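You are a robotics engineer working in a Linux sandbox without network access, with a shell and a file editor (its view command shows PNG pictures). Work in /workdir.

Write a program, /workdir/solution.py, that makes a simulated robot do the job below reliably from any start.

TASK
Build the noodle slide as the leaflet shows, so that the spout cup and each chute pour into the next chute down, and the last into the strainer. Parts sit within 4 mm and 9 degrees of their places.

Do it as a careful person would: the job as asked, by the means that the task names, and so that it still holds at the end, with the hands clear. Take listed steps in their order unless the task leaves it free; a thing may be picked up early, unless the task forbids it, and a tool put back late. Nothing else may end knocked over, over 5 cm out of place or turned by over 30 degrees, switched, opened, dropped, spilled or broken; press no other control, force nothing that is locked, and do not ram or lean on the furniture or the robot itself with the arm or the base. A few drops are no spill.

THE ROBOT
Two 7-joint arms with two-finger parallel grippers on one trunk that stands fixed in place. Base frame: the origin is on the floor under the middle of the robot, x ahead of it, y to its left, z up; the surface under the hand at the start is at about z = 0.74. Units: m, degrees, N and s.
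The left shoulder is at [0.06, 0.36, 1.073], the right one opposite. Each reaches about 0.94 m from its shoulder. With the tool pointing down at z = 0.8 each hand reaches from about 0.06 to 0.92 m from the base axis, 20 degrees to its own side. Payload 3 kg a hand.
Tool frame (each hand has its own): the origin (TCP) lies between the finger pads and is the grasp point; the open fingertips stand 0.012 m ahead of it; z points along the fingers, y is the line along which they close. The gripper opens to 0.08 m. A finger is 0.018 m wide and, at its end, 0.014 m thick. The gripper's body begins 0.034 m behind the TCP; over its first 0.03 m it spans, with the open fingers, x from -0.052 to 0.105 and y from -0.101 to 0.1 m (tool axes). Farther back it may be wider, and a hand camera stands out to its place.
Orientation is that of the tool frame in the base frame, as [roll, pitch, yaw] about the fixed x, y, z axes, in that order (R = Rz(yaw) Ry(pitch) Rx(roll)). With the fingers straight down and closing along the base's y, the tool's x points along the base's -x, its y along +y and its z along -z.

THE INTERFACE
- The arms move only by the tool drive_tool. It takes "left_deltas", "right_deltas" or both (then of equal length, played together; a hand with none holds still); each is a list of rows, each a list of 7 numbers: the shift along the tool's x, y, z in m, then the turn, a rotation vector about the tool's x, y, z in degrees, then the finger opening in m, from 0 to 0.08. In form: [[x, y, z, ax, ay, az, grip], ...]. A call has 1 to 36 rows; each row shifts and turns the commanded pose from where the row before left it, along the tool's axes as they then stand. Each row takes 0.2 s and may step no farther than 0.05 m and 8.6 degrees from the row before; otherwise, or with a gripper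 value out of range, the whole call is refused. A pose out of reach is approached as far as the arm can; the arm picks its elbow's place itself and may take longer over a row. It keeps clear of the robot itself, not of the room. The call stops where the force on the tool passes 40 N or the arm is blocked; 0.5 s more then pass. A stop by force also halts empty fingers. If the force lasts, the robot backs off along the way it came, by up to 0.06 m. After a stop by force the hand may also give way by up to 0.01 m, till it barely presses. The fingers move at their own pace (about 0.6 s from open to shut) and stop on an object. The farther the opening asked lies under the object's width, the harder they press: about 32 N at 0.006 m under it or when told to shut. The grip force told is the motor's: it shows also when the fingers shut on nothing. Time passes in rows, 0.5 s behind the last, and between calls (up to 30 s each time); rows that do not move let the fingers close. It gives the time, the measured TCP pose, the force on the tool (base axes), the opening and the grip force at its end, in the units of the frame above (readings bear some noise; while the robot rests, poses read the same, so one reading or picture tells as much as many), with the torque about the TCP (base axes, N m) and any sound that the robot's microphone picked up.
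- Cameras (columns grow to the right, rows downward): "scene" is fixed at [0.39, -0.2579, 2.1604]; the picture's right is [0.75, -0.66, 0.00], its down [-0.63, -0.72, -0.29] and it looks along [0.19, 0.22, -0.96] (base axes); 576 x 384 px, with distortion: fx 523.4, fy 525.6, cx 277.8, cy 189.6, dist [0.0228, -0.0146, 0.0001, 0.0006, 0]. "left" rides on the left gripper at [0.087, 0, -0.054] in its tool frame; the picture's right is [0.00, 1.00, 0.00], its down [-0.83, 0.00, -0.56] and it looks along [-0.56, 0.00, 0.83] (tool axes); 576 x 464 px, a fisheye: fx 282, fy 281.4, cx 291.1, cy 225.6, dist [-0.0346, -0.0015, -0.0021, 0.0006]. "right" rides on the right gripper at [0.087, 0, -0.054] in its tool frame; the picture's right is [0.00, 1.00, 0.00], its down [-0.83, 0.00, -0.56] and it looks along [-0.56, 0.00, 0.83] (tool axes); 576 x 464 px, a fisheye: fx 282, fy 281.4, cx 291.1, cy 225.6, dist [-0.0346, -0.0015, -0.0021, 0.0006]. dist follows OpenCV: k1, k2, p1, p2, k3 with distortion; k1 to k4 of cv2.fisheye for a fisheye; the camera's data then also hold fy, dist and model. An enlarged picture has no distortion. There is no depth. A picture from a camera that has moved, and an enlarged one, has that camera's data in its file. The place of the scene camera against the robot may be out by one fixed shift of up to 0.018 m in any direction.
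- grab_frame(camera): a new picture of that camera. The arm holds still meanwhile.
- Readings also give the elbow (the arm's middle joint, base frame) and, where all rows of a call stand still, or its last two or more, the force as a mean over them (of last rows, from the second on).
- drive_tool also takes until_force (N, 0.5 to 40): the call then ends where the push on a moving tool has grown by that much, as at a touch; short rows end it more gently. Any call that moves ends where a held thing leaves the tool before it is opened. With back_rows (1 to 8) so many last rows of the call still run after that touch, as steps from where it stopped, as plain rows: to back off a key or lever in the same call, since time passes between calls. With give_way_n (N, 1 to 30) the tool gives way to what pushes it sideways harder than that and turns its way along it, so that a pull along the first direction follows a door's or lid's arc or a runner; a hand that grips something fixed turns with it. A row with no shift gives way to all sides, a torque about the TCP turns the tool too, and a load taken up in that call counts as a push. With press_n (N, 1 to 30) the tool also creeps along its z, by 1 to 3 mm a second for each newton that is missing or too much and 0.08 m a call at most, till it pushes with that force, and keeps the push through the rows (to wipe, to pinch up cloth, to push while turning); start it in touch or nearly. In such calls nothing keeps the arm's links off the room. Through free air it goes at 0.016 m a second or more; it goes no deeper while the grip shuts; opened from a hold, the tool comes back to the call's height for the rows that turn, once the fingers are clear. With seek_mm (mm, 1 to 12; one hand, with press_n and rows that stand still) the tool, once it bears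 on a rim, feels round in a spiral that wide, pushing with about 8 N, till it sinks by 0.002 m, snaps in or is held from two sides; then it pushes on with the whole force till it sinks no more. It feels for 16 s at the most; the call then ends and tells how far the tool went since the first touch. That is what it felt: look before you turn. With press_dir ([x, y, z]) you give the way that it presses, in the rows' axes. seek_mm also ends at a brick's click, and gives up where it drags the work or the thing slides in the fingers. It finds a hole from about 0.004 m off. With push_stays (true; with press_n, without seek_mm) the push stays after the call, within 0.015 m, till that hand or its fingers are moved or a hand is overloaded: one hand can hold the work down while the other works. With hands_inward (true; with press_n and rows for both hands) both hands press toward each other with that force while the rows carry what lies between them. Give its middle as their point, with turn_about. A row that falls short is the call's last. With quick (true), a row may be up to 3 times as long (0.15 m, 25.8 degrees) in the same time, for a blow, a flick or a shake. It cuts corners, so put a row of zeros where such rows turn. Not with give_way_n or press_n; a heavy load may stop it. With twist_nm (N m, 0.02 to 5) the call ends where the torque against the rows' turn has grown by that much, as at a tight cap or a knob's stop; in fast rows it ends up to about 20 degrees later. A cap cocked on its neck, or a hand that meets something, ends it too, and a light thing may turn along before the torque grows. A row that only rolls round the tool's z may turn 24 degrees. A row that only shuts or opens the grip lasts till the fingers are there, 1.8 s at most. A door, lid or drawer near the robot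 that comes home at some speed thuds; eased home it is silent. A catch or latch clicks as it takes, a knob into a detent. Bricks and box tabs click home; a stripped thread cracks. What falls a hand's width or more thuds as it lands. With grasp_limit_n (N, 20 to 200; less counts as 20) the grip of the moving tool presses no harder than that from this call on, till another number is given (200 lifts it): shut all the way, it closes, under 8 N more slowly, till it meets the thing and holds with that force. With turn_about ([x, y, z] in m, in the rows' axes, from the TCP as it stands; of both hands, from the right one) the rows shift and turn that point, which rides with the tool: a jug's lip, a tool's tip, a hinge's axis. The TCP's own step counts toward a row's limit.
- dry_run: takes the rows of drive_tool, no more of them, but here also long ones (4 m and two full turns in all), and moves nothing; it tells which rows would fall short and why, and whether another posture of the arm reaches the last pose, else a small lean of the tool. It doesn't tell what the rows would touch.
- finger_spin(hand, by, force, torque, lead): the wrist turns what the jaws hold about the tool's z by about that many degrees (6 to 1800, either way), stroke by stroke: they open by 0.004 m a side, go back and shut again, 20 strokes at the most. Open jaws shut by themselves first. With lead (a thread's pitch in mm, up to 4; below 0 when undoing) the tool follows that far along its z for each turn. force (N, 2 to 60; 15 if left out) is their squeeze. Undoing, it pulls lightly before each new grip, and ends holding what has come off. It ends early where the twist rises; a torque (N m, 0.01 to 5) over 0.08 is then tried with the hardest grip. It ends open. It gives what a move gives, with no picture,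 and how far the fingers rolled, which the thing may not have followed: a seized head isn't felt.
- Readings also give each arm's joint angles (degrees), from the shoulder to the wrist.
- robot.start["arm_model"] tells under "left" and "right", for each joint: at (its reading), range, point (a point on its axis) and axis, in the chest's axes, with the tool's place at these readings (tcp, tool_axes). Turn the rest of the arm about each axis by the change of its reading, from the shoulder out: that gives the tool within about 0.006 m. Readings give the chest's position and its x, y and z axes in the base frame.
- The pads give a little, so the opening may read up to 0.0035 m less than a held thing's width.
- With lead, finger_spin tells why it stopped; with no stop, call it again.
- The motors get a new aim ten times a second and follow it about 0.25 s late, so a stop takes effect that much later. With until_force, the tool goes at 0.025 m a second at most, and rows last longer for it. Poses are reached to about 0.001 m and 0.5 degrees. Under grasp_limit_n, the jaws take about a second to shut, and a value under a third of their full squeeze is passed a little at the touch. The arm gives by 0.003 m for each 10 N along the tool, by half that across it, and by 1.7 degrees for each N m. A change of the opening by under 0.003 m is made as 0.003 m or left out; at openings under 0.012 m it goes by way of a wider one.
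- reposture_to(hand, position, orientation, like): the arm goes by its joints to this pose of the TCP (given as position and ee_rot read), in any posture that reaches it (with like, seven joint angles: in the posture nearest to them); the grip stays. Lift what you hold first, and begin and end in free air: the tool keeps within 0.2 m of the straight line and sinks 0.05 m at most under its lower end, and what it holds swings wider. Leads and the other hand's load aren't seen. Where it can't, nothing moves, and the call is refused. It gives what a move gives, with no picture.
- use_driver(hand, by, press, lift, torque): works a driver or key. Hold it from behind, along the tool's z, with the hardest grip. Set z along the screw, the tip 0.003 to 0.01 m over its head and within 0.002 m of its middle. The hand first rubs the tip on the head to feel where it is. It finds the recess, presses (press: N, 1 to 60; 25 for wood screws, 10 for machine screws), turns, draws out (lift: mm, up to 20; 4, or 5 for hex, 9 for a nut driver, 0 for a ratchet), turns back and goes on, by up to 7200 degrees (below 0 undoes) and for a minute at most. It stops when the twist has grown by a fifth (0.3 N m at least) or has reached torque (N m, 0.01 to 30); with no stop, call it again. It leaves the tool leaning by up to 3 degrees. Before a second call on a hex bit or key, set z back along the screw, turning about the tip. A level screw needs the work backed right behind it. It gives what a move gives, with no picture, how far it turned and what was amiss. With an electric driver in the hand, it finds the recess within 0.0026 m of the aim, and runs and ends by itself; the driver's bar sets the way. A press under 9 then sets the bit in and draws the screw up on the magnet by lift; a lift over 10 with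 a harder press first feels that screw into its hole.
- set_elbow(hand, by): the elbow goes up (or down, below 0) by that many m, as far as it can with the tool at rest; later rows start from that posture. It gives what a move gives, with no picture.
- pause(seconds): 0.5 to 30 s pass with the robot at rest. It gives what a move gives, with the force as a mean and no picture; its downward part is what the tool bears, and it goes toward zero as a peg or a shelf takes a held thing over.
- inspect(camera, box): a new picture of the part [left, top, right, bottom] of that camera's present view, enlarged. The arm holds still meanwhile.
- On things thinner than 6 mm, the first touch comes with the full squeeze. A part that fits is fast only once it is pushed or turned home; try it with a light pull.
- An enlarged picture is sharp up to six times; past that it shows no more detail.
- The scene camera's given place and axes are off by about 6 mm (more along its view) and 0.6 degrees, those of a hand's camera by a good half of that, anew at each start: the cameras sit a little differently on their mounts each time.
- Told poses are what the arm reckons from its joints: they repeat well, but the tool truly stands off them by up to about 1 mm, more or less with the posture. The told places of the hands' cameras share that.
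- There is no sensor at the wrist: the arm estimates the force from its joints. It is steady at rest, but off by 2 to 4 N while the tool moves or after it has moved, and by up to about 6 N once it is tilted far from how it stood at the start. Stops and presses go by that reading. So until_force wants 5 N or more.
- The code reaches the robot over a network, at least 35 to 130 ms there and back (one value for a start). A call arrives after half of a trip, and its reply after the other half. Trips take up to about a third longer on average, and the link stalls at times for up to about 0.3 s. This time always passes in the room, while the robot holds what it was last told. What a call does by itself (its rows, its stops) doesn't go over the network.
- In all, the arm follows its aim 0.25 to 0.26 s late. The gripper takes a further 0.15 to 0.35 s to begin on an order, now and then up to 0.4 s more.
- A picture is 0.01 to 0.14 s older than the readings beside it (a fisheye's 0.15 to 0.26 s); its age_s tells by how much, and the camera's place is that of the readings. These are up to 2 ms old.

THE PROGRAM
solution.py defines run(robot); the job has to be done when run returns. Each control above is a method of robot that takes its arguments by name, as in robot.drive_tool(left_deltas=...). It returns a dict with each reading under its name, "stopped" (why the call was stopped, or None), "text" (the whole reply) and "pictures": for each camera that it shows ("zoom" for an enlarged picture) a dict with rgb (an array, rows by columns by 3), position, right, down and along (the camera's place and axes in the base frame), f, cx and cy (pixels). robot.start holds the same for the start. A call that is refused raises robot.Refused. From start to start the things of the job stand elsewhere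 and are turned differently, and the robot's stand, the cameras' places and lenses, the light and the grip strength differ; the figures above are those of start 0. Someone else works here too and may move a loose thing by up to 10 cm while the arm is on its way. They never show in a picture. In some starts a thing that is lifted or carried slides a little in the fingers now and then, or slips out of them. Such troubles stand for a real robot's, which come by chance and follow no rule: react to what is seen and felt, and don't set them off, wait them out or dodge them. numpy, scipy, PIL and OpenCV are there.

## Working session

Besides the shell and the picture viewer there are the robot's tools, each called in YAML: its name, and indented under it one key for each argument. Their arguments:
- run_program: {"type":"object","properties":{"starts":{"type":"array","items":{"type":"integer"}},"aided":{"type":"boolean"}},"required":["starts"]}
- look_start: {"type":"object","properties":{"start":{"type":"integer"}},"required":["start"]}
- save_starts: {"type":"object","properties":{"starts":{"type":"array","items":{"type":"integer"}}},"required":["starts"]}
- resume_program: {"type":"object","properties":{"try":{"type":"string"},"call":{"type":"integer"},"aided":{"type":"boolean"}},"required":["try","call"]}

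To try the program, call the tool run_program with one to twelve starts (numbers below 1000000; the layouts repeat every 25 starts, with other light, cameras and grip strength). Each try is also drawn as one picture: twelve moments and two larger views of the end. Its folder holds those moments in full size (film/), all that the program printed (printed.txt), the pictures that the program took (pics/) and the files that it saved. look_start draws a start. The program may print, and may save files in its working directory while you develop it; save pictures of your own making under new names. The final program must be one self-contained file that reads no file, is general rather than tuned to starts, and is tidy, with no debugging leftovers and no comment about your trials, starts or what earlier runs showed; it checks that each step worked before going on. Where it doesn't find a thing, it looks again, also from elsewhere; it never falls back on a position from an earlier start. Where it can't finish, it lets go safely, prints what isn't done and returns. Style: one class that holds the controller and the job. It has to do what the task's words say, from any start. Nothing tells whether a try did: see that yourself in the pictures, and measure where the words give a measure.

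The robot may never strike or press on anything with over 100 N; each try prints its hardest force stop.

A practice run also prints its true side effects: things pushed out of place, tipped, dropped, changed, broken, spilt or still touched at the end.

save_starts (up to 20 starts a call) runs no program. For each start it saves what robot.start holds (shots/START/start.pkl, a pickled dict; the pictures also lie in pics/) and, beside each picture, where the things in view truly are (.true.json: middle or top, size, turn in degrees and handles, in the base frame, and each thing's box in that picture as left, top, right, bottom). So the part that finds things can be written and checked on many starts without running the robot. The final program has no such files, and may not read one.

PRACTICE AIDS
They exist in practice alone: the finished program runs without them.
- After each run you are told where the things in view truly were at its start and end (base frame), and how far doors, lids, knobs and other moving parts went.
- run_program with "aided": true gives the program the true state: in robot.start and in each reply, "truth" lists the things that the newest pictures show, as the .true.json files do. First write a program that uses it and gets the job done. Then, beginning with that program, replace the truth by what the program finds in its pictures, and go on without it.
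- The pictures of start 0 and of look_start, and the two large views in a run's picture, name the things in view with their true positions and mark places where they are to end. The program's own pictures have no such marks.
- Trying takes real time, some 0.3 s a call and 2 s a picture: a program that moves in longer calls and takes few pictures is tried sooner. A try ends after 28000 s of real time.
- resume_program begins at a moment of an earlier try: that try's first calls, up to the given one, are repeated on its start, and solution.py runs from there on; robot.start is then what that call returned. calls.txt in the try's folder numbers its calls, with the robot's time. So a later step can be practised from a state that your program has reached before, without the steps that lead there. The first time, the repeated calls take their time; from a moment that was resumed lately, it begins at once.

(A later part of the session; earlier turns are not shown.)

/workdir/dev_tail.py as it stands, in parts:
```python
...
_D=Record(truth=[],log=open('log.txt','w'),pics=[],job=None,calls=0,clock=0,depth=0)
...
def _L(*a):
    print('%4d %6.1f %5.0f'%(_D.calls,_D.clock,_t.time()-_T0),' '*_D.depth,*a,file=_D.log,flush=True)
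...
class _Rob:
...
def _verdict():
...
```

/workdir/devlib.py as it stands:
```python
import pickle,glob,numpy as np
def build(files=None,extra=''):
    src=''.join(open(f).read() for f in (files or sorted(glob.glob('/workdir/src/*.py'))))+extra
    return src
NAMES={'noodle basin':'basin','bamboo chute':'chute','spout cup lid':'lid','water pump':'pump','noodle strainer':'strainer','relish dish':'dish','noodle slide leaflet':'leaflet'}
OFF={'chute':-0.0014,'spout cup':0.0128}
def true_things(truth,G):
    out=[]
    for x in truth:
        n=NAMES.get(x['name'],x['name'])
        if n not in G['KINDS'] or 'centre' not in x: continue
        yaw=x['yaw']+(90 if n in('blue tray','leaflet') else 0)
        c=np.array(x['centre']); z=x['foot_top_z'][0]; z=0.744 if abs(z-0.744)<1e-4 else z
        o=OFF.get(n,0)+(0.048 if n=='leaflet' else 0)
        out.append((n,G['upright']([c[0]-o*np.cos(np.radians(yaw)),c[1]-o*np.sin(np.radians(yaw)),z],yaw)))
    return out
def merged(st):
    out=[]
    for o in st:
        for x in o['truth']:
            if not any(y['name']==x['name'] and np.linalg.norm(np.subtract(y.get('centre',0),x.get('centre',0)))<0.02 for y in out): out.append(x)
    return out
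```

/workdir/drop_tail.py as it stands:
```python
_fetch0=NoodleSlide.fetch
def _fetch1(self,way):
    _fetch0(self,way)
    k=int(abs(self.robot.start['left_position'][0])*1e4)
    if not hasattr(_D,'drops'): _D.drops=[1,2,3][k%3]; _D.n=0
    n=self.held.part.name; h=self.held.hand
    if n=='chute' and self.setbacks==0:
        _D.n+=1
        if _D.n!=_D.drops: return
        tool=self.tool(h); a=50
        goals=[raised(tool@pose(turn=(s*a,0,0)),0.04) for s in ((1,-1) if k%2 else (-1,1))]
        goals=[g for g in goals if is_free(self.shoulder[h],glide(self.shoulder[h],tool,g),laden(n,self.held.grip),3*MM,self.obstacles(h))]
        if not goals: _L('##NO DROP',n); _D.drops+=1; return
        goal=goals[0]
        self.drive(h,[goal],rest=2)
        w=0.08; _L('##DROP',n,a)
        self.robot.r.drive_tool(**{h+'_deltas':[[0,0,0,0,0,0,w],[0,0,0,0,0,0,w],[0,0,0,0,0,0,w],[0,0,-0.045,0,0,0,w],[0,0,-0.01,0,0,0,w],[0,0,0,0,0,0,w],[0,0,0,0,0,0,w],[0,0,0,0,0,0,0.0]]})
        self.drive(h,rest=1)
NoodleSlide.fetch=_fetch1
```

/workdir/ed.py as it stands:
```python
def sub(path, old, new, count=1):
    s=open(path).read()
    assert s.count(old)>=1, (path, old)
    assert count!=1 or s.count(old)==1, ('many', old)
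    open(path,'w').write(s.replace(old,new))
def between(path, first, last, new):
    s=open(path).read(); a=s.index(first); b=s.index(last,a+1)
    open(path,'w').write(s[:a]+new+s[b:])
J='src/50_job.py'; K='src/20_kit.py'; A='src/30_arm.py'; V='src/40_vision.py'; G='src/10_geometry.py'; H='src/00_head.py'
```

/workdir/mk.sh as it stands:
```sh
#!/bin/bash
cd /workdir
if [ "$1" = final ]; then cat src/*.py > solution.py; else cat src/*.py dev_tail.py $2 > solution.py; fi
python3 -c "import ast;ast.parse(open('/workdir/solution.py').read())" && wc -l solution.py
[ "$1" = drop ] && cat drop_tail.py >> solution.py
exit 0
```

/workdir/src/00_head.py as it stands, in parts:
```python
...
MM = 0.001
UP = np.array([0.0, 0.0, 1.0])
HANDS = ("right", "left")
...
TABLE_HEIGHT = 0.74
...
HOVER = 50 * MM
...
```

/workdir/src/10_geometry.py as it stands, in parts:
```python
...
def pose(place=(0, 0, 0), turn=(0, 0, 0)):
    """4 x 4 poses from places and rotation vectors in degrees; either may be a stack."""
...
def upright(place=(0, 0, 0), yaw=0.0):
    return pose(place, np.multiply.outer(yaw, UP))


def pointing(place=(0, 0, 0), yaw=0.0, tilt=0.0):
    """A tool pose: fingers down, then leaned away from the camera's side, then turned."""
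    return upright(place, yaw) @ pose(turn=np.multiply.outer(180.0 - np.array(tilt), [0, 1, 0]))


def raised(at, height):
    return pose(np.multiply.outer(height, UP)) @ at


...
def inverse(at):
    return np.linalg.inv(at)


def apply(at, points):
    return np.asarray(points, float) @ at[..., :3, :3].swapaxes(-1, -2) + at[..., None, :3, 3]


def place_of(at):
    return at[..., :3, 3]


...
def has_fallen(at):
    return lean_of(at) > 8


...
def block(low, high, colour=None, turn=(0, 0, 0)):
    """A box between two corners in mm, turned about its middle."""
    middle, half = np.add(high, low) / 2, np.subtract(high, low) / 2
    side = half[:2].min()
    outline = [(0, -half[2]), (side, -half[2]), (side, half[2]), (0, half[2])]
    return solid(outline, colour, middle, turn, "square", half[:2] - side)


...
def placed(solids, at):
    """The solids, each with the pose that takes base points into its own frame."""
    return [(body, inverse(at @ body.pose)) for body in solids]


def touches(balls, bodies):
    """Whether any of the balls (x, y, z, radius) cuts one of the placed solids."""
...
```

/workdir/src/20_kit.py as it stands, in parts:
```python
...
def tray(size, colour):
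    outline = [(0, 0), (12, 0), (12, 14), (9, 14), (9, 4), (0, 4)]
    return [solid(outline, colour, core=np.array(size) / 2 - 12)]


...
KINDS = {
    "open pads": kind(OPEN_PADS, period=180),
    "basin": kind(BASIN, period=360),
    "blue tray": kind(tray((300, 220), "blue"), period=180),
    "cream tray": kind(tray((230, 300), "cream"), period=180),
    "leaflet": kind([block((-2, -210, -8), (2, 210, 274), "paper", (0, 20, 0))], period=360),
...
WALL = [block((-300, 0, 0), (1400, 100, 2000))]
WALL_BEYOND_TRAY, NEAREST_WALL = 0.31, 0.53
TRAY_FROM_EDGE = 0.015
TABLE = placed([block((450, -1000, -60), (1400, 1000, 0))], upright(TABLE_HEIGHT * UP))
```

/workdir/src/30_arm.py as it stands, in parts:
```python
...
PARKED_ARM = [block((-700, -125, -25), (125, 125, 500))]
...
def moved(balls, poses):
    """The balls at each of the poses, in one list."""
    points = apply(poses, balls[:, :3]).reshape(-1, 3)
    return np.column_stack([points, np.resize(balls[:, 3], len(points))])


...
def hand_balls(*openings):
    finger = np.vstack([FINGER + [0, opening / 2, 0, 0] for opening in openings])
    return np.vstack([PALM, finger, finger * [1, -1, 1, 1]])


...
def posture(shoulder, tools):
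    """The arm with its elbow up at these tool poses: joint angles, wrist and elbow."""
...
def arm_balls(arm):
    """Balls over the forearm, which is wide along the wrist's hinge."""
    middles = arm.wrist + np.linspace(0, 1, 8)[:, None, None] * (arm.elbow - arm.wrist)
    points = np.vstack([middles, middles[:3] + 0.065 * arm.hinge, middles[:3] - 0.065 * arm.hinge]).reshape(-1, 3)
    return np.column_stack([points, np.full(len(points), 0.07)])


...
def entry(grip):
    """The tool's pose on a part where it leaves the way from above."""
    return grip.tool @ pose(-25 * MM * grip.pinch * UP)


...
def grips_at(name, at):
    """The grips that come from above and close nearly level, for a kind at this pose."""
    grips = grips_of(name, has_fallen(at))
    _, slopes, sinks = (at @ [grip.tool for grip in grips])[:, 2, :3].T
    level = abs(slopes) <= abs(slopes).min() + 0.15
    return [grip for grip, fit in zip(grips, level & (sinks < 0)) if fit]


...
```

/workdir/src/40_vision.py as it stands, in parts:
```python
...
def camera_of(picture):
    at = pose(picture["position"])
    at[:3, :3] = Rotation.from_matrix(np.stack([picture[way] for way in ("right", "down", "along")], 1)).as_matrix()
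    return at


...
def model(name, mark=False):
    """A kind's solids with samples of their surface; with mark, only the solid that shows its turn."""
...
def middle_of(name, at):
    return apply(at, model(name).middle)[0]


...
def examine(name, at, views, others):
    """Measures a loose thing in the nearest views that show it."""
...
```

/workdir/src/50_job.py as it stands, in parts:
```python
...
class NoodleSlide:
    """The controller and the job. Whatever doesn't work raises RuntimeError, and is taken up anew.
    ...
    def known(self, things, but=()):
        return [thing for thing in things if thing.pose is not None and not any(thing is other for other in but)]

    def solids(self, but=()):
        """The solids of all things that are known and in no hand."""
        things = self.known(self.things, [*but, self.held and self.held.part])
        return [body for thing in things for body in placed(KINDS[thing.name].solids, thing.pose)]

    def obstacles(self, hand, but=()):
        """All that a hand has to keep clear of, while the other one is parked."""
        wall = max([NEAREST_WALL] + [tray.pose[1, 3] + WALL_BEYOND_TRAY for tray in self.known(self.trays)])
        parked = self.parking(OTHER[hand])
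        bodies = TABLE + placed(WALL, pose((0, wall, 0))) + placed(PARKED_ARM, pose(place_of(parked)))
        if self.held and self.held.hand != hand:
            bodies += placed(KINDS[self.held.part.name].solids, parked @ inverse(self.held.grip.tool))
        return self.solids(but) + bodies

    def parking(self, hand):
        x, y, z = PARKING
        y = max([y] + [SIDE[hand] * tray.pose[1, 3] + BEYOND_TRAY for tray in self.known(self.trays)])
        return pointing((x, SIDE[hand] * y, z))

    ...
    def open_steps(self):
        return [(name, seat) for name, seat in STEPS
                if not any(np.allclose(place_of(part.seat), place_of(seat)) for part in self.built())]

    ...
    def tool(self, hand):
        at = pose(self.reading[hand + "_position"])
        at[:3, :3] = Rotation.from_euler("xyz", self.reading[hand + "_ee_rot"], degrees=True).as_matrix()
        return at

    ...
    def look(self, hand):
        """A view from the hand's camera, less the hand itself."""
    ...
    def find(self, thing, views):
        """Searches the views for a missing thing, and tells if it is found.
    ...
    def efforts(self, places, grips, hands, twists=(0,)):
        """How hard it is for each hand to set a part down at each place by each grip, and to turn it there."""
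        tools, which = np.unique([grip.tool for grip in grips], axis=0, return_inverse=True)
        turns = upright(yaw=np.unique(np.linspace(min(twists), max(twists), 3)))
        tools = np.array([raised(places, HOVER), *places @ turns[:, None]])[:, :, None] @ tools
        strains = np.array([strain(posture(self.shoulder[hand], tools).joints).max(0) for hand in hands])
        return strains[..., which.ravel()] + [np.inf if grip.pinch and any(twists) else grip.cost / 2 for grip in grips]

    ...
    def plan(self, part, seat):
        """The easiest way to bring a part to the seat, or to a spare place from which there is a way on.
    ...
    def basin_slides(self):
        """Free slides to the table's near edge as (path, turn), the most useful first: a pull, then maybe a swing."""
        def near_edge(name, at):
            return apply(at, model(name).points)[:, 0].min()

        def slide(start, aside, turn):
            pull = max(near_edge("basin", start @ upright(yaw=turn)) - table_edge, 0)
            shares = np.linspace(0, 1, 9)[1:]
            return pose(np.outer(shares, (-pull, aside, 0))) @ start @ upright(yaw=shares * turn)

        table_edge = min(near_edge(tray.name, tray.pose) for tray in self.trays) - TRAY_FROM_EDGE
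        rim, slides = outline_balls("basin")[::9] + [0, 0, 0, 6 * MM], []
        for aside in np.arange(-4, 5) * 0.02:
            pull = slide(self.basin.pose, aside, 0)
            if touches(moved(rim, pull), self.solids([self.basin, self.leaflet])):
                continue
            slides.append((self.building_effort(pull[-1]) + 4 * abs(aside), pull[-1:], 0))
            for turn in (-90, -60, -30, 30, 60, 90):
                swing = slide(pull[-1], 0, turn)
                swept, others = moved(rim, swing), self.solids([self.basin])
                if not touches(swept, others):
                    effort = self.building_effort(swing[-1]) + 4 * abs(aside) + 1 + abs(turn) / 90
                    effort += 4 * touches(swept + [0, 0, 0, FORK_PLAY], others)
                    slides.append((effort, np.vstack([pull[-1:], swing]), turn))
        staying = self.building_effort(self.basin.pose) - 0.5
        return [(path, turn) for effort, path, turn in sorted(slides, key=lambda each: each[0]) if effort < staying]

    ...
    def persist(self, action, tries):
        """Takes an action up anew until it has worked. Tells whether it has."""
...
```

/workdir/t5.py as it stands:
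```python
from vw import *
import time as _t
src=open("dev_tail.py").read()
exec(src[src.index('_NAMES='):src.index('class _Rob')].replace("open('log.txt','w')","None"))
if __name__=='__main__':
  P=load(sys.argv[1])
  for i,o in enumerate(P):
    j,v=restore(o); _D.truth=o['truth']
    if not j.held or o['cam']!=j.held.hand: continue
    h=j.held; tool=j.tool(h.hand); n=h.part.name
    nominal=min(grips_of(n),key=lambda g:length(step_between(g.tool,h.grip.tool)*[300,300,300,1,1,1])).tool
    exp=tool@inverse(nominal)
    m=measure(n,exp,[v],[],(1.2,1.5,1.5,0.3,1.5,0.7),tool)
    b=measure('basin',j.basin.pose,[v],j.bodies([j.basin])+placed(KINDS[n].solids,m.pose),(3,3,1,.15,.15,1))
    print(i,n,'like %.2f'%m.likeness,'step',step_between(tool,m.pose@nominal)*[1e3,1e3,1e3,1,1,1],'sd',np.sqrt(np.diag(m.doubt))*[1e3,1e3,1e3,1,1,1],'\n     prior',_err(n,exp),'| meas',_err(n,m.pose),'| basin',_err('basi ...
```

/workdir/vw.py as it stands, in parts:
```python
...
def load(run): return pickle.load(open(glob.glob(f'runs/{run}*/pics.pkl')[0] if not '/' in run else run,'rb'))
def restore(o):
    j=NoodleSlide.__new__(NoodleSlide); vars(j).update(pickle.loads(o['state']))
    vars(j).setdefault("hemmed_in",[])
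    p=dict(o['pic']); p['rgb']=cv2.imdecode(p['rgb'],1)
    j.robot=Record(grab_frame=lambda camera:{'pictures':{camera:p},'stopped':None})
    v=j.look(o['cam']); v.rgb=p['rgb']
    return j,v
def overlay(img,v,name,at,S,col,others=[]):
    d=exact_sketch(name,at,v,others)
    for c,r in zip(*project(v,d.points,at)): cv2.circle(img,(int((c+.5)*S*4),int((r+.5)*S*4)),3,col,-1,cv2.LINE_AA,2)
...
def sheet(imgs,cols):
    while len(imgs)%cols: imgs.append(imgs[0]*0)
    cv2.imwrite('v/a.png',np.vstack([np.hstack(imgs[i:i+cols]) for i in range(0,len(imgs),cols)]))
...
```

View /workdir/v/m2008.png

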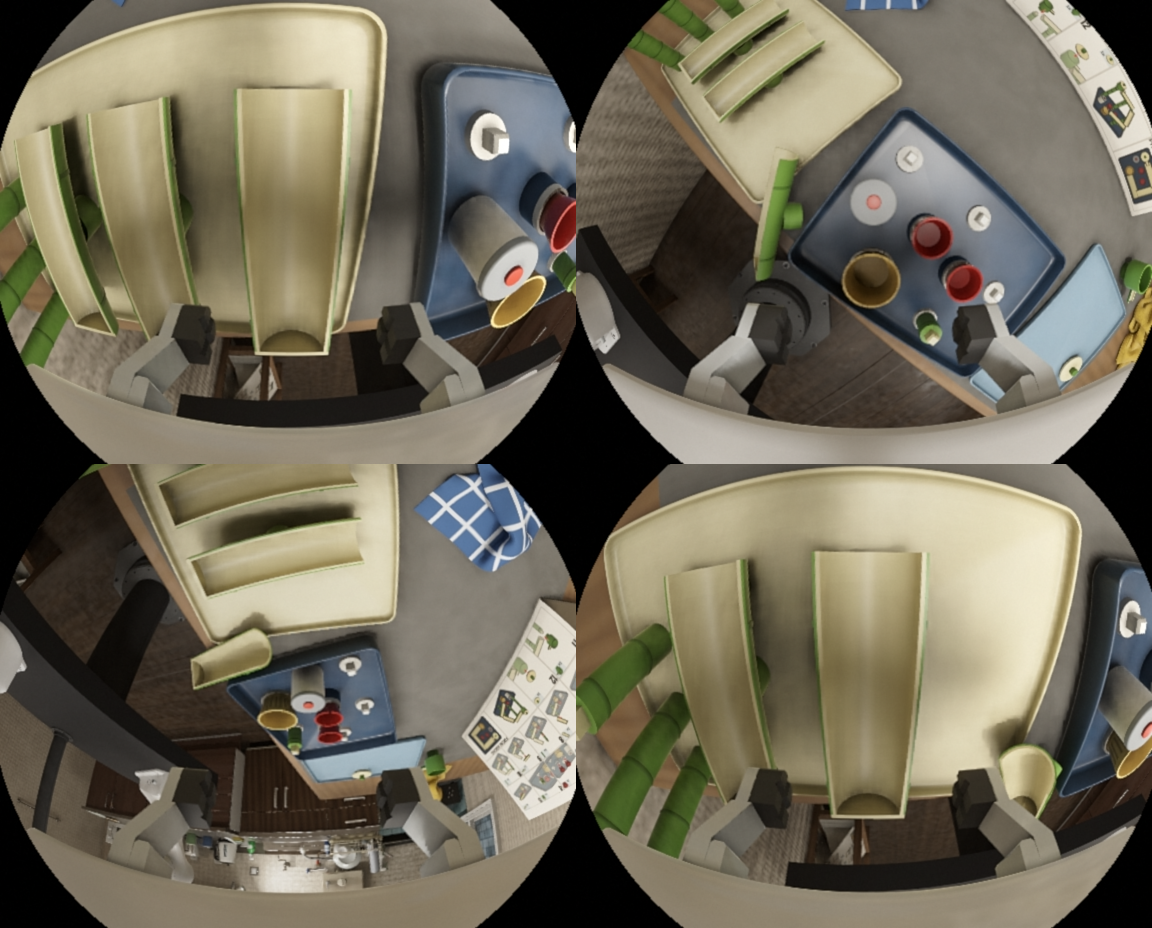

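```bash
cd /workdir; rm -rf src_old12; cp -r src src_old12; ./mk.sh; cat lg.sh; cat vw.py
```

```text
1900 solution.py
#!/bin/bash
# lg.sh run from to
awk -v a=$2 -v b=$3 '$1>=a && $1<=b' runs/$1*/log.txt | grep -v "find (" | sed 's/ sd \[[^]]*\]//; s/found \[[^]]*\] \[[^]]*\]//; s/stop: None \[\]//; s/cpu.*//; s/^ *\([0-9]*\) *[0-9.]* *[0-9]* /\1/; s/  */ /g; s/\[ /[/g; s/ \]/]/g; s/RuntimeError//; s/until_force/uf/; s/measure/m/' | cut -c1-${4:-190}
from devlib import *
import sys,time
exec(build())
np.set_printoptions(precision=2,suppress=True,linewidth=200)
def load(run): return pickle.load(open(glob.glob(f'runs/{run}*/pics.pkl')[0] if not '/' in run else run,'rb'))
def restore(o):
    j=NoodleSlide.__new__(NoodleSlide); vars(j).update(pickle.loads(o['state']))
    vars(j).setdefault("hemmed_in",[])
    p=dict(o['pic']); p['rgb']=cv2.imdecode(p['rgb'],1)
    j.robot=Record(grab_frame=lambda camera:{'pictures':{camera:p},'stopped':None})
    v=j.look(o['cam']); v.rgb=p['rgb']
    return j,v
def overlay(img,v,name,at,S,col,others=[]):
    d=exact_sketch(name,at,v,others)
    for c,r in zip(*project(v,d.points,at)): cv2.circle(img,(int((c+.5)*S*4),int((r+.5)*S*4)),3,col,-1,cv2.LINE_AA,2)
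def draw(o,S=2,names=None,box=None):
    j,v=restore(o)
    img=cv2.resize(v.rgb[...,::-1].copy(),None,fx=S,fy=S,interpolation=cv2.INTER_CUBIC)
    for t in j.things:
        at=t.pose
        if j.held and t is j.held.part: at=j.tool(j.held.hand)@inverse(j.held.grip.tool)
        if names is None or t.name in names: overlay(img,v,t.name,at,S,(0,0,255) if j.held and t is j.held.part else (255,0,255),j.solids([t]))
    if box: img=img[box[1]*S:box[3]*S,box[0]*S:box[2]*S]
    cv2.putText(img,str(o['call']),(5,20),0,0.7,(0,255,255),2)
    return img
def sheet(imgs,cols):
    while len(imgs)%cols: imgs.append(imgs[0]*0)
    cv2.imwrite('v/a.png',np.vstack([np.hstack(imgs[i:i+cols]) for i in range(0,len(imgs),cols)]))
if __name__=='__main__':
    P=load(sys.argv[1]); idx=[int(i) for i in sys.argv[2].split()]
    S=int(sys.argv[3]); cols=int(sys.argv[4]); box=eval(sys.argv[5]) if len(sys.argv)>5 else None
    names=sys.argv[6].split(',') if len(sys.argv)>6 else None
    sheet([draw(P[i],S,names,box) for i in idx],cols)
```

run_program:
  starts: [2008]
  aided: true

```text
start 2008: the program ran to its end; ended at 416 s after 210 calls; force stops 0; side effects: none; picture: runs/063_start2008/film.png
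truly, at the start (base frame, m): noodle basin middle [0.772, -0.026, 0.756], turned -83.0 degrees; shortest pillar middle [0.747, 0.42, 0.769], turned -5.0 degrees; short pillar middle [0.691, 0.425, 0.793], turned -5.0 degrees; tall pillar middle [0.635, 0.429, 0.818], turned -5.0 degrees; tallest pillar middle [0.579, 0.434, 0.836], turned -5.0 degrees; bamboo chute middle [0.643, 0.207, 0.77], turned -5.0 degrees; bamboo chute middle [0.649, 0.283, 0.77], turned -5.0 degrees; bamboo chute middle [0.656, 0.358, 0.77], turned -5.0 degrees; spout cup middle [0.874, -0.342, 0.771], turned -130.0 degrees; spout cup lid middle [0.681, -0.391, 0.756], turned -34.0 degrees; water pump middle [0.768, -0.358, 0.771], turned -120.0 degrees; noodle strainer middle [0.737, -0.268, 0.764], turned -162.0 degrees; relish dish middle [0.593, -0.271, 0.757], turned -180.0 degrees; relish dish middle [0.599, -0.381, 0.757], turned 5.0 degrees; cream tray middle [0.653, 0.312, 0.747], turned -5.0 degrees; blue tray middle [0.693, -0.316, 0.747], turned -90.0 degrees
truly, at the end (base frame, m): noodle basin middle [0.639, -0.027, 0.756], turned -83.0 degrees; shortest pillar middle [0.569, -0.073, 0.777], turned -83.0 degrees; short pillar middle [0.658, -0.115, 0.801], turned -173.0 degrees; tall pillar middle [0.705, -0.024, 0.826], turned -83.0 degrees; tallest pillar middle [0.692, 0.086, 0.844], turned 7.0 degrees; bamboo chute middle [0.569, -0.075, 0.813], turned 97.0 degrees; bamboo chute middle [0.659, -0.115, 0.862], turned -173.0 degrees; bamboo chute middle [0.705, -0.022, 0.911], turned -83.0 degrees; spout cup middle [0.693, 0.074, 0.953], turned -84.0 degrees; spout cup lid middle [0.692, 0.086, 0.989], turned 68.0 degrees; water pump middle [0.63, 0.083, 0.779],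 turned -85.0 degrees; noodle strainer middle [0.568, 0.024, 0.766], turned -158.0 degrees; relish dish middle [0.646, 0.013, 0.777], turned 111.0 degrees; relish dish middle [0.638, -0.052, 0.777], turned -32.0 degrees; cream tray middle [0.653, 0.312, 0.747], turned -5.0 degrees; blue tray middle [0.693, -0.316, 0.747], turned -90.0 degrees
Trouble: the grip has to be planned anew.
Trouble: the chute isn't where it was.
The noodle slide is built.
VERDICT ok
```

```bash
cd /workdir; cp final_v2.py solution.py; cat devlib.py | head -60; cat runs/062_start2008/pics/132_left.json; grep -n "deliver\|PIC" runs/063_start2008/log.txt | tail -40 | cut -c1-90; sed -n 1,150p src/40_vision.py
```

```text
import pickle,glob,numpy as np
def build(files=None,extra=''):
    src=''.join(open(f).read() for f in (files or sorted(glob.glob('/workdir/src/*.py'))))+extra
    return src
NAMES={'noodle basin':'basin','bamboo chute':'chute','spout cup lid':'lid','water pump':'pump','noodle strainer':'strainer','relish dish':'dish','noodle slide leaflet':'leaflet'}
OFF={'chute':-0.0014,'spout cup':0.0128}
def true_things(truth,G):
    out=[]
    for x in truth:
        n=NAMES.get(x['name'],x['name'])
        if n not in G['KINDS'] or 'centre' not in x: continue
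        yaw=x['yaw']+(90 if n in('blue tray','leaflet') else 0)
        c=np.array(x['centre']); z=x['foot_top_z'][0]; z=0.744 if abs(z-0.744)<1e-4 else z
        o=OFF.get(n,0)+(0.048 if n=='leaflet' else 0)
        out.append((n,G['upright']([c[0]-o*np.cos(np.radians(yaw)),c[1]-o*np.sin(np.radians(yaw)),z],yaw)))
    return out
def merged(st):
    out=[]
    for o in st:
        for x in o['truth']:
            if not any(y['name']==x['name'] and np.linalg.norm(np.subtract(y.get('centre',0),x.get('centre',0)))<0.02 for y in out): out.append(x)
    return out
{"position": [0.6403, 0.099, 1.0707], "right": [0.7085, -0.7057, -0.0008], "down": [-0.6968, -0.6997, 0.158], "along": [-0.1121, -0.1114, -0.9874], "f": 282.0, "cx": 291.1, "cy": 225.6, "fy": 281.4, "dist": [-0.0346, -0.0015, -0.0021, 0.0006], "model": "fisheye", "age_s": 0.227}180: 103  205.5   249   PIC 27 left
182: 103  205.5   250  deliver ==== open 8 cpu 0.9
185: 106  211.8   258   PIC 28 left
191: 111  222.7   270   PIC 29 left
198: 115  228.0   280   PIC 30 left
200: 115  228.0   280  deliver ==== open 7 cpu 0.9
203: 118  233.3   287   PIC 31 left
210: 124  246.4   305   PIC 32 left
215: 128  251.9   315   PIC 33 left
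217: 128  251.9   315  deliver ==== open 6 cpu 0.8
219: 130  258.2   322   PIC 34 left
225: 135  270.2   342   PIC 35 left
232: 139  275.5   354   PIC 36 left
234: 139  275.5   354  deliver ==== open 5 cpu 0.8
236: 141  281.6   365   PIC 37 left
243: 146  291.4   382   PIC 38 left
248: 150  296.6   395   PIC 39 left
250: 150  296.6   395  deliver ==== open 4 cpu 0.7
253: 152  300.5   402   PIC 40 left
257: 154  305.8   411   PIC 41 left
258: 156  310.8   419   PIC 42 left
286: 158  316.5   432   PIC 43 left
292: 163  326.4   448   PIC 44 left
299: 167  331.9   462   PIC 45 left
301: 167  331.9   462  deliver ==== open 3 cpu 0.8
303: 169  335.9   469   PIC 46 left
309: 174  344.8   485   PIC 47 left
314: 178  350.1   500   PIC 48 left
316: 178  350.1   500  deliver ==== open 2 cpu 0.6
318: 181  357.5   512   PIC 49 right
324: 186  367.9   534   PIC 50 right
331: 190  373.5   551   PIC 51 right
333: 190  373.5   552  deliver ==== open 1 cpu 1.2
335: 192  378.1   559   PIC 52 right
342: 198  389.8   576   PIC 53 right
349: 202  394.5   589   PIC 54 right
351: 202  394.5   589  deliver ==== open 0 cpu 0.9
352: 204  399.9   596   PIC 55 right
353: 206  403.8   601   PIC 56 right
354: 208  407.7   605   PIC 57 right


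# ---------------------------------------------------------------- pictures

COLOURS = ("dark", "red", "green", "yellow", "navy", "blue", "paper", "cream", "white")  # the rarer ones first
SLANTS = 6
# How far a thing may be from where it is expected, in mm and degrees, each from firm to loose.
STANDING_PLAYS = ((1, 1, 0.7, 0.1, 0.1, 1), (3, 3, 0.7, 0.1, 0.1, 3))
FALLEN_PLAYS = ((2, 2, 2, 3, 3, 2), (4, 4, 4, 8, 8, 4))
BASIN_PLAYS = ((1.5, 1.5, 1, 0.1, 0.1, 0.5), (8, 8, 1, 0.1, 0.1, 3))
HELD_PLAYS = ((1.2, 0.7, 1.2, 0.3, 1.5, 0.7), (2.5, 1, 2.5, 5, 5, 1), (8, 0.7, 8, 1, 14, 1.5))
SEATED_PLAYS = ((1.5, 1.5, 1, 1, 1, 2), (3, 3, 3, 6, 6, 4), (8, 8, 7, 12, 12, 10))


def camera_of(picture):
    at = pose(picture["position"])
    at[:3, :3] = Rotation.from_matrix(np.stack([picture[way] for way in ("right", "down", "along")], 1)).as_matrix()
    return at


def lens_of(picture):
    return Record(fx=float(picture["f"]), fy=float(picture["fy"]), cx=float(picture["cx"]), cy=float(picture["cy"]),
                  k=[float(each) for each in picture["dist"]])


def white_of(rgb):
    """The logarithm of white's red, green and blue, by the gripper's grey body at the picture's foot."""
    return np.log(np.median(rgb[425:455, 200:380].reshape(-1, 3), 0) + 8.0) + [0.32, 0.37, 0.42]


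def colour_maps(rgb, white):
    """How well each pixel matches each colour."""
    logs = np.log(cv2.GaussianBlur(rgb.astype(np.float32), (0, 0), 0.7) + 8) - white.astype(np.float32)
    warm, cool, light = logs[..., 0] - logs[..., 1], logs[..., 2] - logs[..., 1], logs.mean(-1)
    plain = ramp(abs(warm - 0.02), 0.14, 0.07)
    grey = plain * ramp(abs(cool - 0.01), 0.15, 0.07)
    maps = {
        "dark": ramp(light, -0.7, -1.4),
        "red": ramp(warm + cool, 0.15, 0.45),
        "green": ramp(warm, -0.02, -0.12) * ramp(cool, -0.15, -0.35),
        "yellow": ramp(warm, 0.03, 0.1) * ramp(warm + cool, -0.12, -0.28),
        "navy": ramp(cool - warm, 0.12, 0.28) * ramp(light, -0.35, -0.6),
        "blue": ramp(cool - warm, 0.07, 0.17) * ramp(light, -0.8, -0.5),
        "paper": grey * ramp(light, -0.4, -0.15),
        "cream": plain * ramp(cool, -0.03, -0.1) * ramp(cool, -0.65, -0.45) * ramp(light, -1.3, -0.7),
        "white": grey * ramp(light, -0.9, -0.3)}
    return np.uint8([maps[name] * 255 for name in COLOURS])


def gradients(rgb):
    """The picture's slopes to the right and downward, as shares of the brightness about."""
    smooth = cv2.GaussianBlur(rgb.astype(np.float32), (0, 0), 0.9)
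    about = 8 * (cv2.GaussianBlur(smooth.mean(-1), (0, 0), 6)[..., None] * 0.5 + 90)
    return cv2.Sobel(smooth, -1, 1, 0) / about, cv2.Sobel(smooth, -1, 0, 1) / about


def edge_maps(right, down):
    """Thin edges, sorted by the slant of their normals."""
    angle = 0.5 * np.arctan2(2 * dot(right, down), dot(right, right) - dot(down, down))
    strength = np.sqrt(dot(right, right) + dot(down, down))
    rows, columns = np.indices(angle.shape, np.float32)
    beside = [cv2.remap(strength, columns + way * np.cos(angle), rows + way * np.sin(angle), cv2.INTER_LINEAR)
              for way in (-1, 1)]
    thin = ramp(strength, 0.012, 0.045) * (strength >= np.maximum(*beside))
    misses = [abs(wrap(np.degrees(angle) - slant * 180 / SLANTS, 180)) for slant in range(SLANTS)]
    return np.uint8([thin * ramp(miss, 35, 20) * 255 for miss in misses])


def blurred(view, blur):
    """The colour maps, then the edge maps, as rows of pixels, spread by about so many pixels."""
    spread = 2.0 ** int(np.clip(np.round(np.log2(max(blur, 1))), 0, 3))
    if spread not in view.spread:
        maps = [cv2.GaussianBlur(each, (0, 0), 0.6 * spread) for each in view.colours]
        maps += [cv2.convertScaleAbs(cv2.GaussianBlur(each * np.float32(2.5 * spread), (0, 0), spread))
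                 for each in view.edges]
        view.spread[spread] = np.reshape(maps, (len(maps), -1))
    return view.spread[spread]


def project(view, points, poses):
    """Columns and rows in a fisheye picture of a thing's points, for each of its poses."""
    into = (inverse(view.camera) @ poses)[..., :3, :].astype(np.float32)
    local = into.reshape(-1, 4) @ np.vstack([points.T, np.ones(len(points))]).astype(np.float32)
    x, y, z = np.moveaxis(local.reshape(*into.shape[:-1], len(points)), -2, 0)
    aside = np.sqrt(x * x + y * y + 1e-12)
    angle = np.arctan2(aside, z)
    square, lens, k = angle * angle, view.lens, view.lens.k
    scale = angle * (1 + square * (k[0] + square * (k[1] + square * (k[2] + square * k[3])))) / aside
    return x * scale * lens.fx + lens.cx, y * scale * lens.fy + lens.cy


def pixels(view, columns, rows):
    """Flat indices of these pixels; the picture's border stands for all beyond it."""
    height, width = view.free.shape
    return (np.clip(rows + 0.5, 0, height - 1).astype(np.int32) * width
            + np.clip(columns + 0.5, 0, width - 1).astype(np.int32))


def in_sight(view, points, at):
    return view.free.ravel()[pixels(view, *project(view, points, at))]


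def lens_circle(lens, shape):
    free = np.zeros(shape, np.uint8)
    cv2.circle(free, (int(lens.cx), int(lens.cy)), int(lens.fx), 1, -1)
    free[:3], free[-3:], free[:, :3], free[:, -3:] = 0, 0, 0, 0
    return free.astype(bool)


def unmasked(view):
    return Record(**{**vars(view), "free": lens_circle(view.lens, view.free.shape)})


def without(view, balls):
    """The view less the pixels that the balls cover."""
    free = view.free.astype(np.uint8)
    distance = length(balls[:, :3] - place_of(view.camera))
    shown = distance > 4 * balls[:, 3]
    radii = view.lens.fx * balls[shown, 3] / distance[shown] * 1.3
    for column, row, radius in zip(*project(view, balls[shown, :3], pose()), radii):
        cv2.circle(free, (int(column), int(row)), int(radius) + 1, 0, -1)
    return Record(**{**vars(view), "free": free.astype(bool)})


# ---------------------------------------------------------------- matching models to pictures

@lru_cache(maxsize=None)
def model(name, mark=False):
    """A kind's solids with samples of their surface; with mark, only the solid that shows its turn."""
    solids = KINDS[name].solids[-1:] if mark else KINDS[name].solids
    rough = surface(solids, 4 * MM)[0]
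    size = length(np.ptp(rough, axis=0))
    points, normals, colours = surface(solids, float(np.clip(size / 60, 1.0 * MM, 4 * MM)))
    return Record(solids=solids, own=placed(KINDS[name].solids, pose()), size=size, points=points, normals=normals,
                  colours=colours, palette=sorted(set(colours), key=COLOURS.index),
                  middle=(rough.min(0) + rough.max(0)) / 2)


def middle_of(name, at):
    return apply(at, model(name).middle)[0]


def sketch(shape, eye, per_colour, spacing):
    """What an eye in a model's frame sees of it: coloured points, and points on edges with tangents."""
    facing = dot(shape.normals, unit(eye - shape.points)).clip(0)
    patches, areas = [], []
    for colour in shape.palette:
        weights = facing * (shape.colours == colour) + 1e-12
        points = shape.points[spread_evenly(weights, 2 * per_colour)]
        shown = ~hidden(points, eye, shape.own)
```

```bash
cd /workdir; cat > t64.py <<'E'
from t5 import *
import json
P=load('063_start2008'); j=restore(P[36])[0]
def vfile(n):
    p=json.load(open(f'runs/062_start2008/pics/{n}_left.json')); p['rgb']=cv2.imread(f'runs/062_start2008/pics/{n}_left.png')[...,::-1].copy()
    m0=inverse(pointing())  # placeholder
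    return p
st=pickle.load(open('/dev/null','rb')) if 0 else None
given=pose((0.0866,0,-0.054))
p0=P[36]; j36,v36=restore(p0); told=inverse(v36.tool)@camera_of(p0['pic'])
views=[]
for n in (132,134,137):
    p=vfile(n); tool=camera_of(p)@inverse(told)
    j.reading=dict(j.reading); j.reading['left_position']=place_of(tool); j.reading['left_ee_rot']=Rotation.from_matrix(tool[:3,:3]).as_euler('xyz',degrees=True); j.reading['left_gripper_width']=0.064
    j.robot=Record(grab_frame=lambda camera:{'pictures':{camera:p},'stopped':None}); v=j.look('left'); v.rgb=p['rgb']; views.append(v)
c=[p for p in j.parts if p.name=='chute' and p.seat is None][0]
print([(p.name,p.seat is not None,np.round(place_of(p.pose),3)) for p in j.parts])
# state at the time of the slip
keep=[(p,p.pose,p.seat) for p in j.parts]
c.pose=None; c.last_seen=upright((0.6,0.1,0.86),30)
for p in j.parts:
    if p.name in('short pillar','tall pillar'): p.pose=None
ch=[p for p in j.parts if p.name=='chute' and p is not c]
ch[0].pose=upright((0.650,0.283,0.744),-5); ch[1].pose=upright((0.657,0.358,0.744),-5)
print(j.find(c,views[:2]),c.pose, middle_of('chute',c.pose))
m=examine('chute',c.pose,views[:2],j.solids([c])); print(m.likeness,m.pose)
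pickle.dump(c.pose,open('lying2008.pkl','wb'))
imgs=[]
for v in views[:2]:
    img=cv2.resize(v.rgb[...,::-1].copy(),None,fx=3,fy=3,interpolation=cv2.INTER_CUBIC); overlay(img,v,'chute',c.pose,3,(255,0,255)); imgs.append(img[300:900,400:1000])
sheet(imgs,2)
E
python3 t64.py
```

```text
[('tallest pillar', False, array([0.58, 0.43, 0.74])), ('chute', True, array([ 0.57, -0.07,  0.79])), ('chute', True, array([ 0.66, -0.12,  0.84])), ('chute', False, array([0.66, 0.36, 0.74])), ('tall pillar', False, array([0.64, 0.43, 0.74])), ('spout cup', False, array([ 0.88, -0.33,  0.74])), ('short pillar', True, array([ 0.66, -0.12,  0.75])), ('strainer', True, array([0.57, 0.02, 0.75])), ('pump', True, array([0.63, 0.08, 0.75])), ('lid', False, array([ 0.68, -0.39,  0.74])), ('dish', True, array([0.65, 0.01, 0.76])), ('dish', True, array([ 0.64, -0.05,  0.76])), ('shortest pillar', True, array([ 0.57, -0.07,  0.75]))]
True [[ 0.8  -0.   -0.6   0.55]
 [ 0.5   0.55  0.67  0.13]
 [ 0.33 -0.84  0.44  0.75]
 [ 0.    0.    0.    1.  ]] [0.54 0.15 0.76]
0.590453807955743 [[ 0.8  -0.   -0.6   0.55]
 [ 0.5   0.55  0.67  0.13]
 [ 0.33 -0.83  0.44  0.75]
 [ 0.    0.    0.    1.  ]]
```

View /workdir/v/a.png

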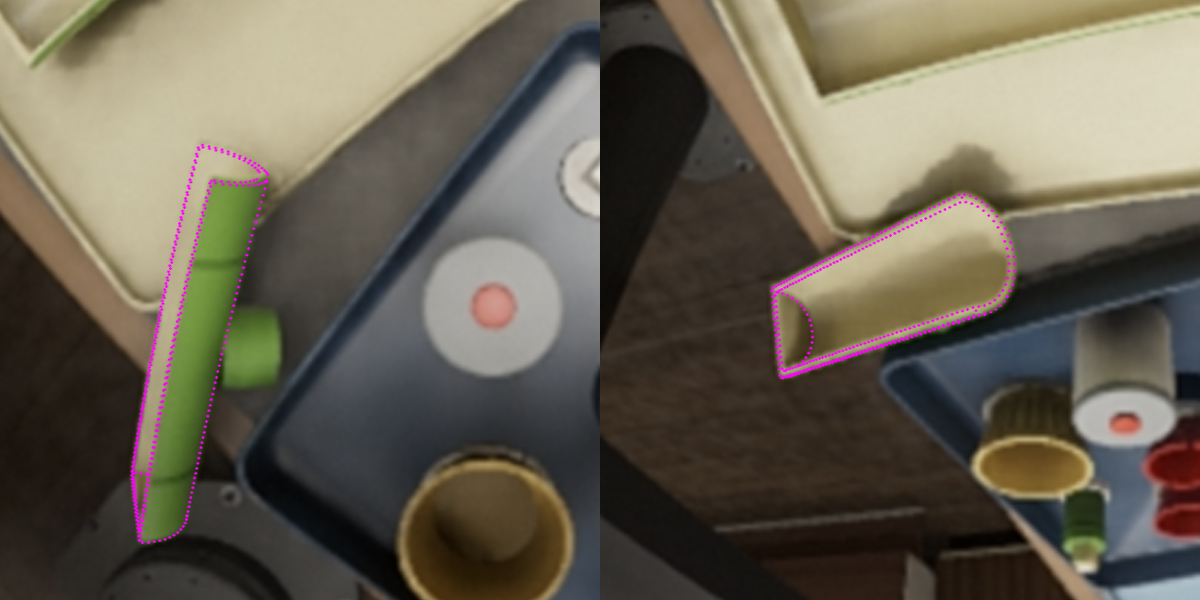

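```bash
cd /workdir; cat > t65.py <<'E'
from t5 import *
from collections import Counter
def setup():
    P=load('063_start2008'); j=restore(P[39])[0]; j.held=None
    c=[p for p in j.parts if p.name=='chute' and p.seat is None][0]
    t=[p for p in j.parts if p.name=='tall pillar'][0]
    c.pose=pickle.load(open('lying2008.pkl','rb')); j.setbacks=1; c.last_seen=c.pose
    return j,c
if __name__=='__main__':
  j,c=setup()
  print([(p.name,p.seat is not None) for p in j.parts], j.open_steps()[0][0])
  grips=grips_at('chute',c.pose); print(len(grips),Counter((round(g.width*1e3),) for g in grips))
  eff=j.efforts(c.pose[None],grips,HANDS)
  for gi,g in enumerate(grips):
    tool=c.pose@g.tool; row=[]
    for hi,h in enumerate(HANDS):
        tools=np.array([*raised(c.pose,np.linspace(0,HOVER,5))@g.tool,c.pose@entry(g)]); balls=moved(hand_balls(g.opening,g.width)+[0,0,0,MM],tools)
        hit=[t.name for t in j.known(j.things,[c]) if touches(balls,placed(KINDS[t.name].solids,t.pose))]+['table']*touches(balls,TABLE)
        arm=arm_balls(posture(j.shoulder[h],tools)); hit2=[t.name for t in j.known(j.things,[c]) if touches(arm,placed(KINDS[t.name].solids,t.pose))]+['table']*touches(arm,TABLE)
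        row.append('%s %.1f arm%s'%(h,eff[hi,0,gi],hit2))
    print('w%.0f o%.0f'%(g.width*1e3,g.opening*1e3),'z',tool[:3,2],'x',tool[:3,0],hit,row)
E
python3 t65.py
```

```text
[('tallest pillar', False), ('chute', True), ('chute', True), ('chute', False), ('tall pillar', True), ('spout cup', False), ('short pillar', True), ('strainer', True), ('pump', True), ('lid', False), ('dish', True), ('dish', True), ('shortest pillar', True)] chute
28 Counter({(3,): 20, (30,): 8})
w3 o21 z [ 0.34 -0.13 -0.93] x [-0.34  0.91 -0.25] ['table'] ['right inf arm[]', 'left inf arm[]']
w3 o11 z [ 0.34 -0.13 -0.93] x [-0.34  0.91 -0.25] ['table'] ['right inf arm[]', 'left inf arm[]']
w3 o21 z [ 0.41 -0.36 -0.83] x [-0.24  0.84 -0.48] ['table'] ['right inf arm[]', 'left inf arm[]']
w3 o11 z [ 0.41 -0.36 -0.83] x [-0.24  0.84 -0.48] ['table'] ['right inf arm[]', 'left inf arm[]']
w3 o21 z [ 0.46 -0.85 -0.25] x [-0.12 -0.34  0.93] ['table'] ['right 7.6 arm[]', 'left inf arm[]']
w3 o11 z [ 0.46 -0.85 -0.25] x [-0.12 -0.34  0.93] ['table'] ['right 8.6 arm[]', 'left inf arm[]']
w3 o21 z [ 0.46 -0.57 -0.68] x [-0.12  0.72 -0.68] ['table'] ['right 6.6 arm[]', 'left inf arm[]']
w3 o11 z [ 0.46 -0.57 -0.68] x [-0.12  0.72 -0.68] ['table'] ['right 7.6 arm[]', 'left inf arm[]']
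w3 o21 z [ 0.48 -0.73 -0.48] x [ 0.   -0.55  0.84] ['table'] ['right 5.0 arm[]', 'left inf arm[]']
w3 o11 z [ 0.48 -0.73 -0.48] x [ 0.   -0.55  0.84] ['table'] ['right 6.0 arm[]', 'left inf arm[]']
w3 o21 z [ 0.48 -0.73 -0.48] x [-0.    0.55 -0.84] ['table'] ['right inf arm[]', 'left inf arm[]']
w3 o11 z [ 0.48 -0.73 -0.48] x [-0.    0.55 -0.84] ['table'] ['right inf arm[]', 'left inf arm[]']
w3 o21 z [ 0.46 -0.57 -0.68] x [ 0.12 -0.72  0.68] ['table'] ['right 5.2 arm[]', 'left inf arm[]']
w3 o11 z [ 0.46 -0.57 -0.68] x [ 0.12 -0.72  0.68] ['table'] ['right 6.2 arm[]', 'left inf arm[]']
w3 o21 z [ 0.46 -0.85 -0.25] x [ 0.12  0.34 -0.93] ['table'] ['right inf arm[]', 'left inf arm[]']
w3 o11 z [ 0.46 -0.85 -0.25] x [ 0.12  0.34 -0.93] ['table'] ['right inf arm[]', 'left inf arm[]']
w3 o21 z [ 0.41 -0.36 -0.83] x [ 0.24 -0.84  0.48] ['table'] ['right 5.7 arm[]', 'left inf arm[]']
w3 o11 z [ 0.41 -0.36 -0.83] x [ 0.24 -0.84  0.48] ['table'] ['right 6.7 arm[]', 'left inf arm[]']
w3 o21 z [ 0.34 -0.13 -0.93] x [ 0.34 -0.91  0.25] ['table'] ['right 6.6 arm[]', 'left inf arm[]']
w3 o11 z [ 0.34 -0.13 -0.93] x [ 0.34 -0.91  0.25] ['table'] ['right 7.6 arm[]', 'left inf arm[]']
w30 o48 z [-0.15  0.7  -0.69] x [-0.58  0.51  0.64] ['basin', 'chute', 'strainer', 'pump', 'table'] ['right 7.9 arm[]', 'left 7.7 arm[]']
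w30 o38 z [-0.15  0.7  -0.69] x [-0.58  0.51  0.64] ['basin', 'chute', 'strainer', 'pump', 'table'] ['right 8.9 arm[]', 'left 8.7 arm[]']
w30 o48 z [-0.    0.55 -0.84] x [-0.6   0.67  0.44] ['basin', 'strainer', 'table'] ['right 7.6 arm[]', 'left 7.0 arm[]']
w30 o38 z [-0.    0.55 -0.84] x [-0.6   0.67  0.44] ['basin', 'strainer', 'table'] ['right 8.6 arm[]', 'left 8.0 arm[]']
w30 o48 z [-0.    0.55 -0.84] x [ 0.6  -0.67 -0.44] ['basin', 'strainer', 'table'] ['right 12.1 arm[]', 'left 11.9 arm[]']
w30 o38 z [-0.    0.55 -0.84] x [ 0.6  -0.67 -0.44] ['basin', 'strainer', 'table'] ['right 13.1 arm[]', 'left 12.9 arm[]']
w30 o48 z [-0.15  0.7  -0.69] x [ 0.58 -0.51 -0.64] ['basin', 'chute', 'strainer', 'pump', 'dish', 'table'] ['right 14.0 arm[]', 'left 14.3 arm[]']
w30 o38 z [-0.15  0.7  -0.69] x [ 0.58 -0.51 -0.64] ['basin', 'chute', 'strainer', 'pump', 'dish', 'table'] ['right 15.0 arm[]', 'left 15.3 arm[]']
```

```bash
cd /workdir; python3 - <<'E'
from ed import *
sub(K,'''TRAY_FROM_EDGE = 0.015
TABLE = placed([block((450, -1000, -60), (1400, 1000, 0))], upright(TABLE_HEIGHT * UP))
''','''# The table's top from a little before its near edge, which the trays stand close to.
TABLE = [block((-15, -1000, -60), (900, 1000, 0))]
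TRAY_FROM_EDGE, NEAREST_EDGE = 0.015, 0.465
''')
sub(J,'''        bodies = TABLE + placed(WALL, pose((0, wall, 0))) + placed(PARKED_ARM, pose(place_of(parked)))
''','''        bodies = placed(TABLE, pose((self.table_edge(), 0, TABLE_HEIGHT))) + placed(WALL, pose((0, wall, 0)))
        bodies += placed(PARKED_ARM, pose(place_of(parked)))
''')
sub(J,'''    def parking(self, hand):
''','''    def table_edge(self):
        return min((near_side(tray.name, tray.pose) - TRAY_FROM_EDGE for tray in self.known(self.trays)),
                   default=NEAREST_EDGE)

    def parking(self, hand):
''')
sub(J,'''        def near_edge(name, at):
            return apply(at, model(name).points)[:, 0].min()

''','')
sub(J,'''max(near_edge("basin", start @ upright(yaw=turn)) - table_edge, 0)''','''max(near_side("basin", start @ upright(yaw=turn)) - self.table_edge(), 0)''')
sub(J,'''        table_edge = min(near_edge(tray.name, tray.pose) for tray in self.trays) - TRAY_FROM_EDGE
''','')
sub(V,'''def sketch(shape, eye''','''def near_side(name, at):
    return apply(at, model(name).points)[:, 0].min()


def sketch(shape, eye''')
E
cat > t66.py <<'E'
from t65 import *
j,c=setup(); print(j.table_edge(), [ (t.name,near_side(t.name,t.pose)) for t in j.trays])
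seat=j.open_steps()[0][1]
for k in range(3):
    t0=time.time(); w=j.plan(c,seat); print(w and (w.hand,w.final,has_fallen(w.end),w.grip.width,w.grip.opening,w.effort,(c.pose@w.grip.tool)[:3]),time.time()-t0)
E
python3 t66.py; grep -n "TABLE\b" src/*.py; python3 - <<'E'
import json,glob
f=sorted(glob.glob('/workdir/shots/*/pics/*scene*.true.json'))
print(len(f)); print(sorted({x['name'] for g in f for x in (lambda d: d if isinstance(d,list) else d.get('things',[]))(json.load(open(g)))}))
E
```

```text
0.5125076831116944 [('blue tray', np.float64(0.5463570432125487)), ('cream tray', np.float64(0.5275076831116944))]
('right', False, np.False_, 0.0032, 0.021200000000000004, np.float64(15.030557794095364), array([[ 0.  , -0.88,  0.48,  0.47],
       [-0.55, -0.4 , -0.73,  0.13],
       [ 0.84, -0.26, -0.48,  0.75]])) 1.955920934677124
('right', False, np.False_, 0.0032, 0.021200000000000004, np.float64(15.599019984082505), array([[ 0.  , -0.88,  0.48,  0.47],
       [-0.55, -0.4 , -0.73,  0.13],
       [ 0.84, -0.26, -0.48,  0.75]])) 1.7183234691619873
('right', False, np.False_, 0.0032, 0.021200000000000004, np.float64(15.679548234932168), array([[ 0.12, -0.88,  0.46,  0.46],
       [-0.72, -0.4 , -0.57,  0.13],
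       [ 0.68, -0.26, -0.68,  0.75]])) 1.7225301265716553
src/20_kit.py:143:TABLE = [block((-15, -1000, -60), (900, 1000, 0))]
src/50_job.py:54:        bodies = placed(TABLE, pose((self.table_edge(), 0, TABLE_HEIGHT))) + placed(WALL, pose((0, wall, 0)))
86
['bamboo chute', 'blue tray', 'cream tray', 'noodle basin', 'noodle strainer', 'relish dish', 'short pillar', 'shortest pillar', 'spout cup', 'spout cup lid', 'tall pillar', 'tallest pillar', 'tea towel', 'water pump', 'yellow t-shirt']
```

```bash
cd /workdir; cat > t67.py <<'E'
from t65 import *
import base64
j,c=setup()
c.last_seen=c.pose; c.pose=None
t=[p for p in j.parts if p.name=='tallest pillar'][0]; t.pose=upright((0.725,0.399,0.744),-5)
j.slide_in_doubt=False
d={k:v for k,v in vars(j).items() if k not in('robot','reading')}
open('res_tail.py','w').write('''
import base64
def run(robot):
    j=NoodleSlide.__new__(NoodleSlide); _D.job=j
    vars(j).update(_pk.loads(base64.b64decode(%r)))
    j.robot=_Rob(robot); j.reading=robot.start
    try:
        done=j.persist(j.build,12); j.persist(j.put_aside,2); j.persist(j.withdraw,4); print(done)
    except Exception as e: _L(_tb.format_exc()); print('CRASH',repr(e))
    _pk.dump(_D.pics,open('pics.pkl','wb'))
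    _verdict()
'''%base64.b64encode(pickle.dumps(d)))
E
python3 t67.py; ./mk.sh dev res_tail.py
```

```text
1917 solution.py
```

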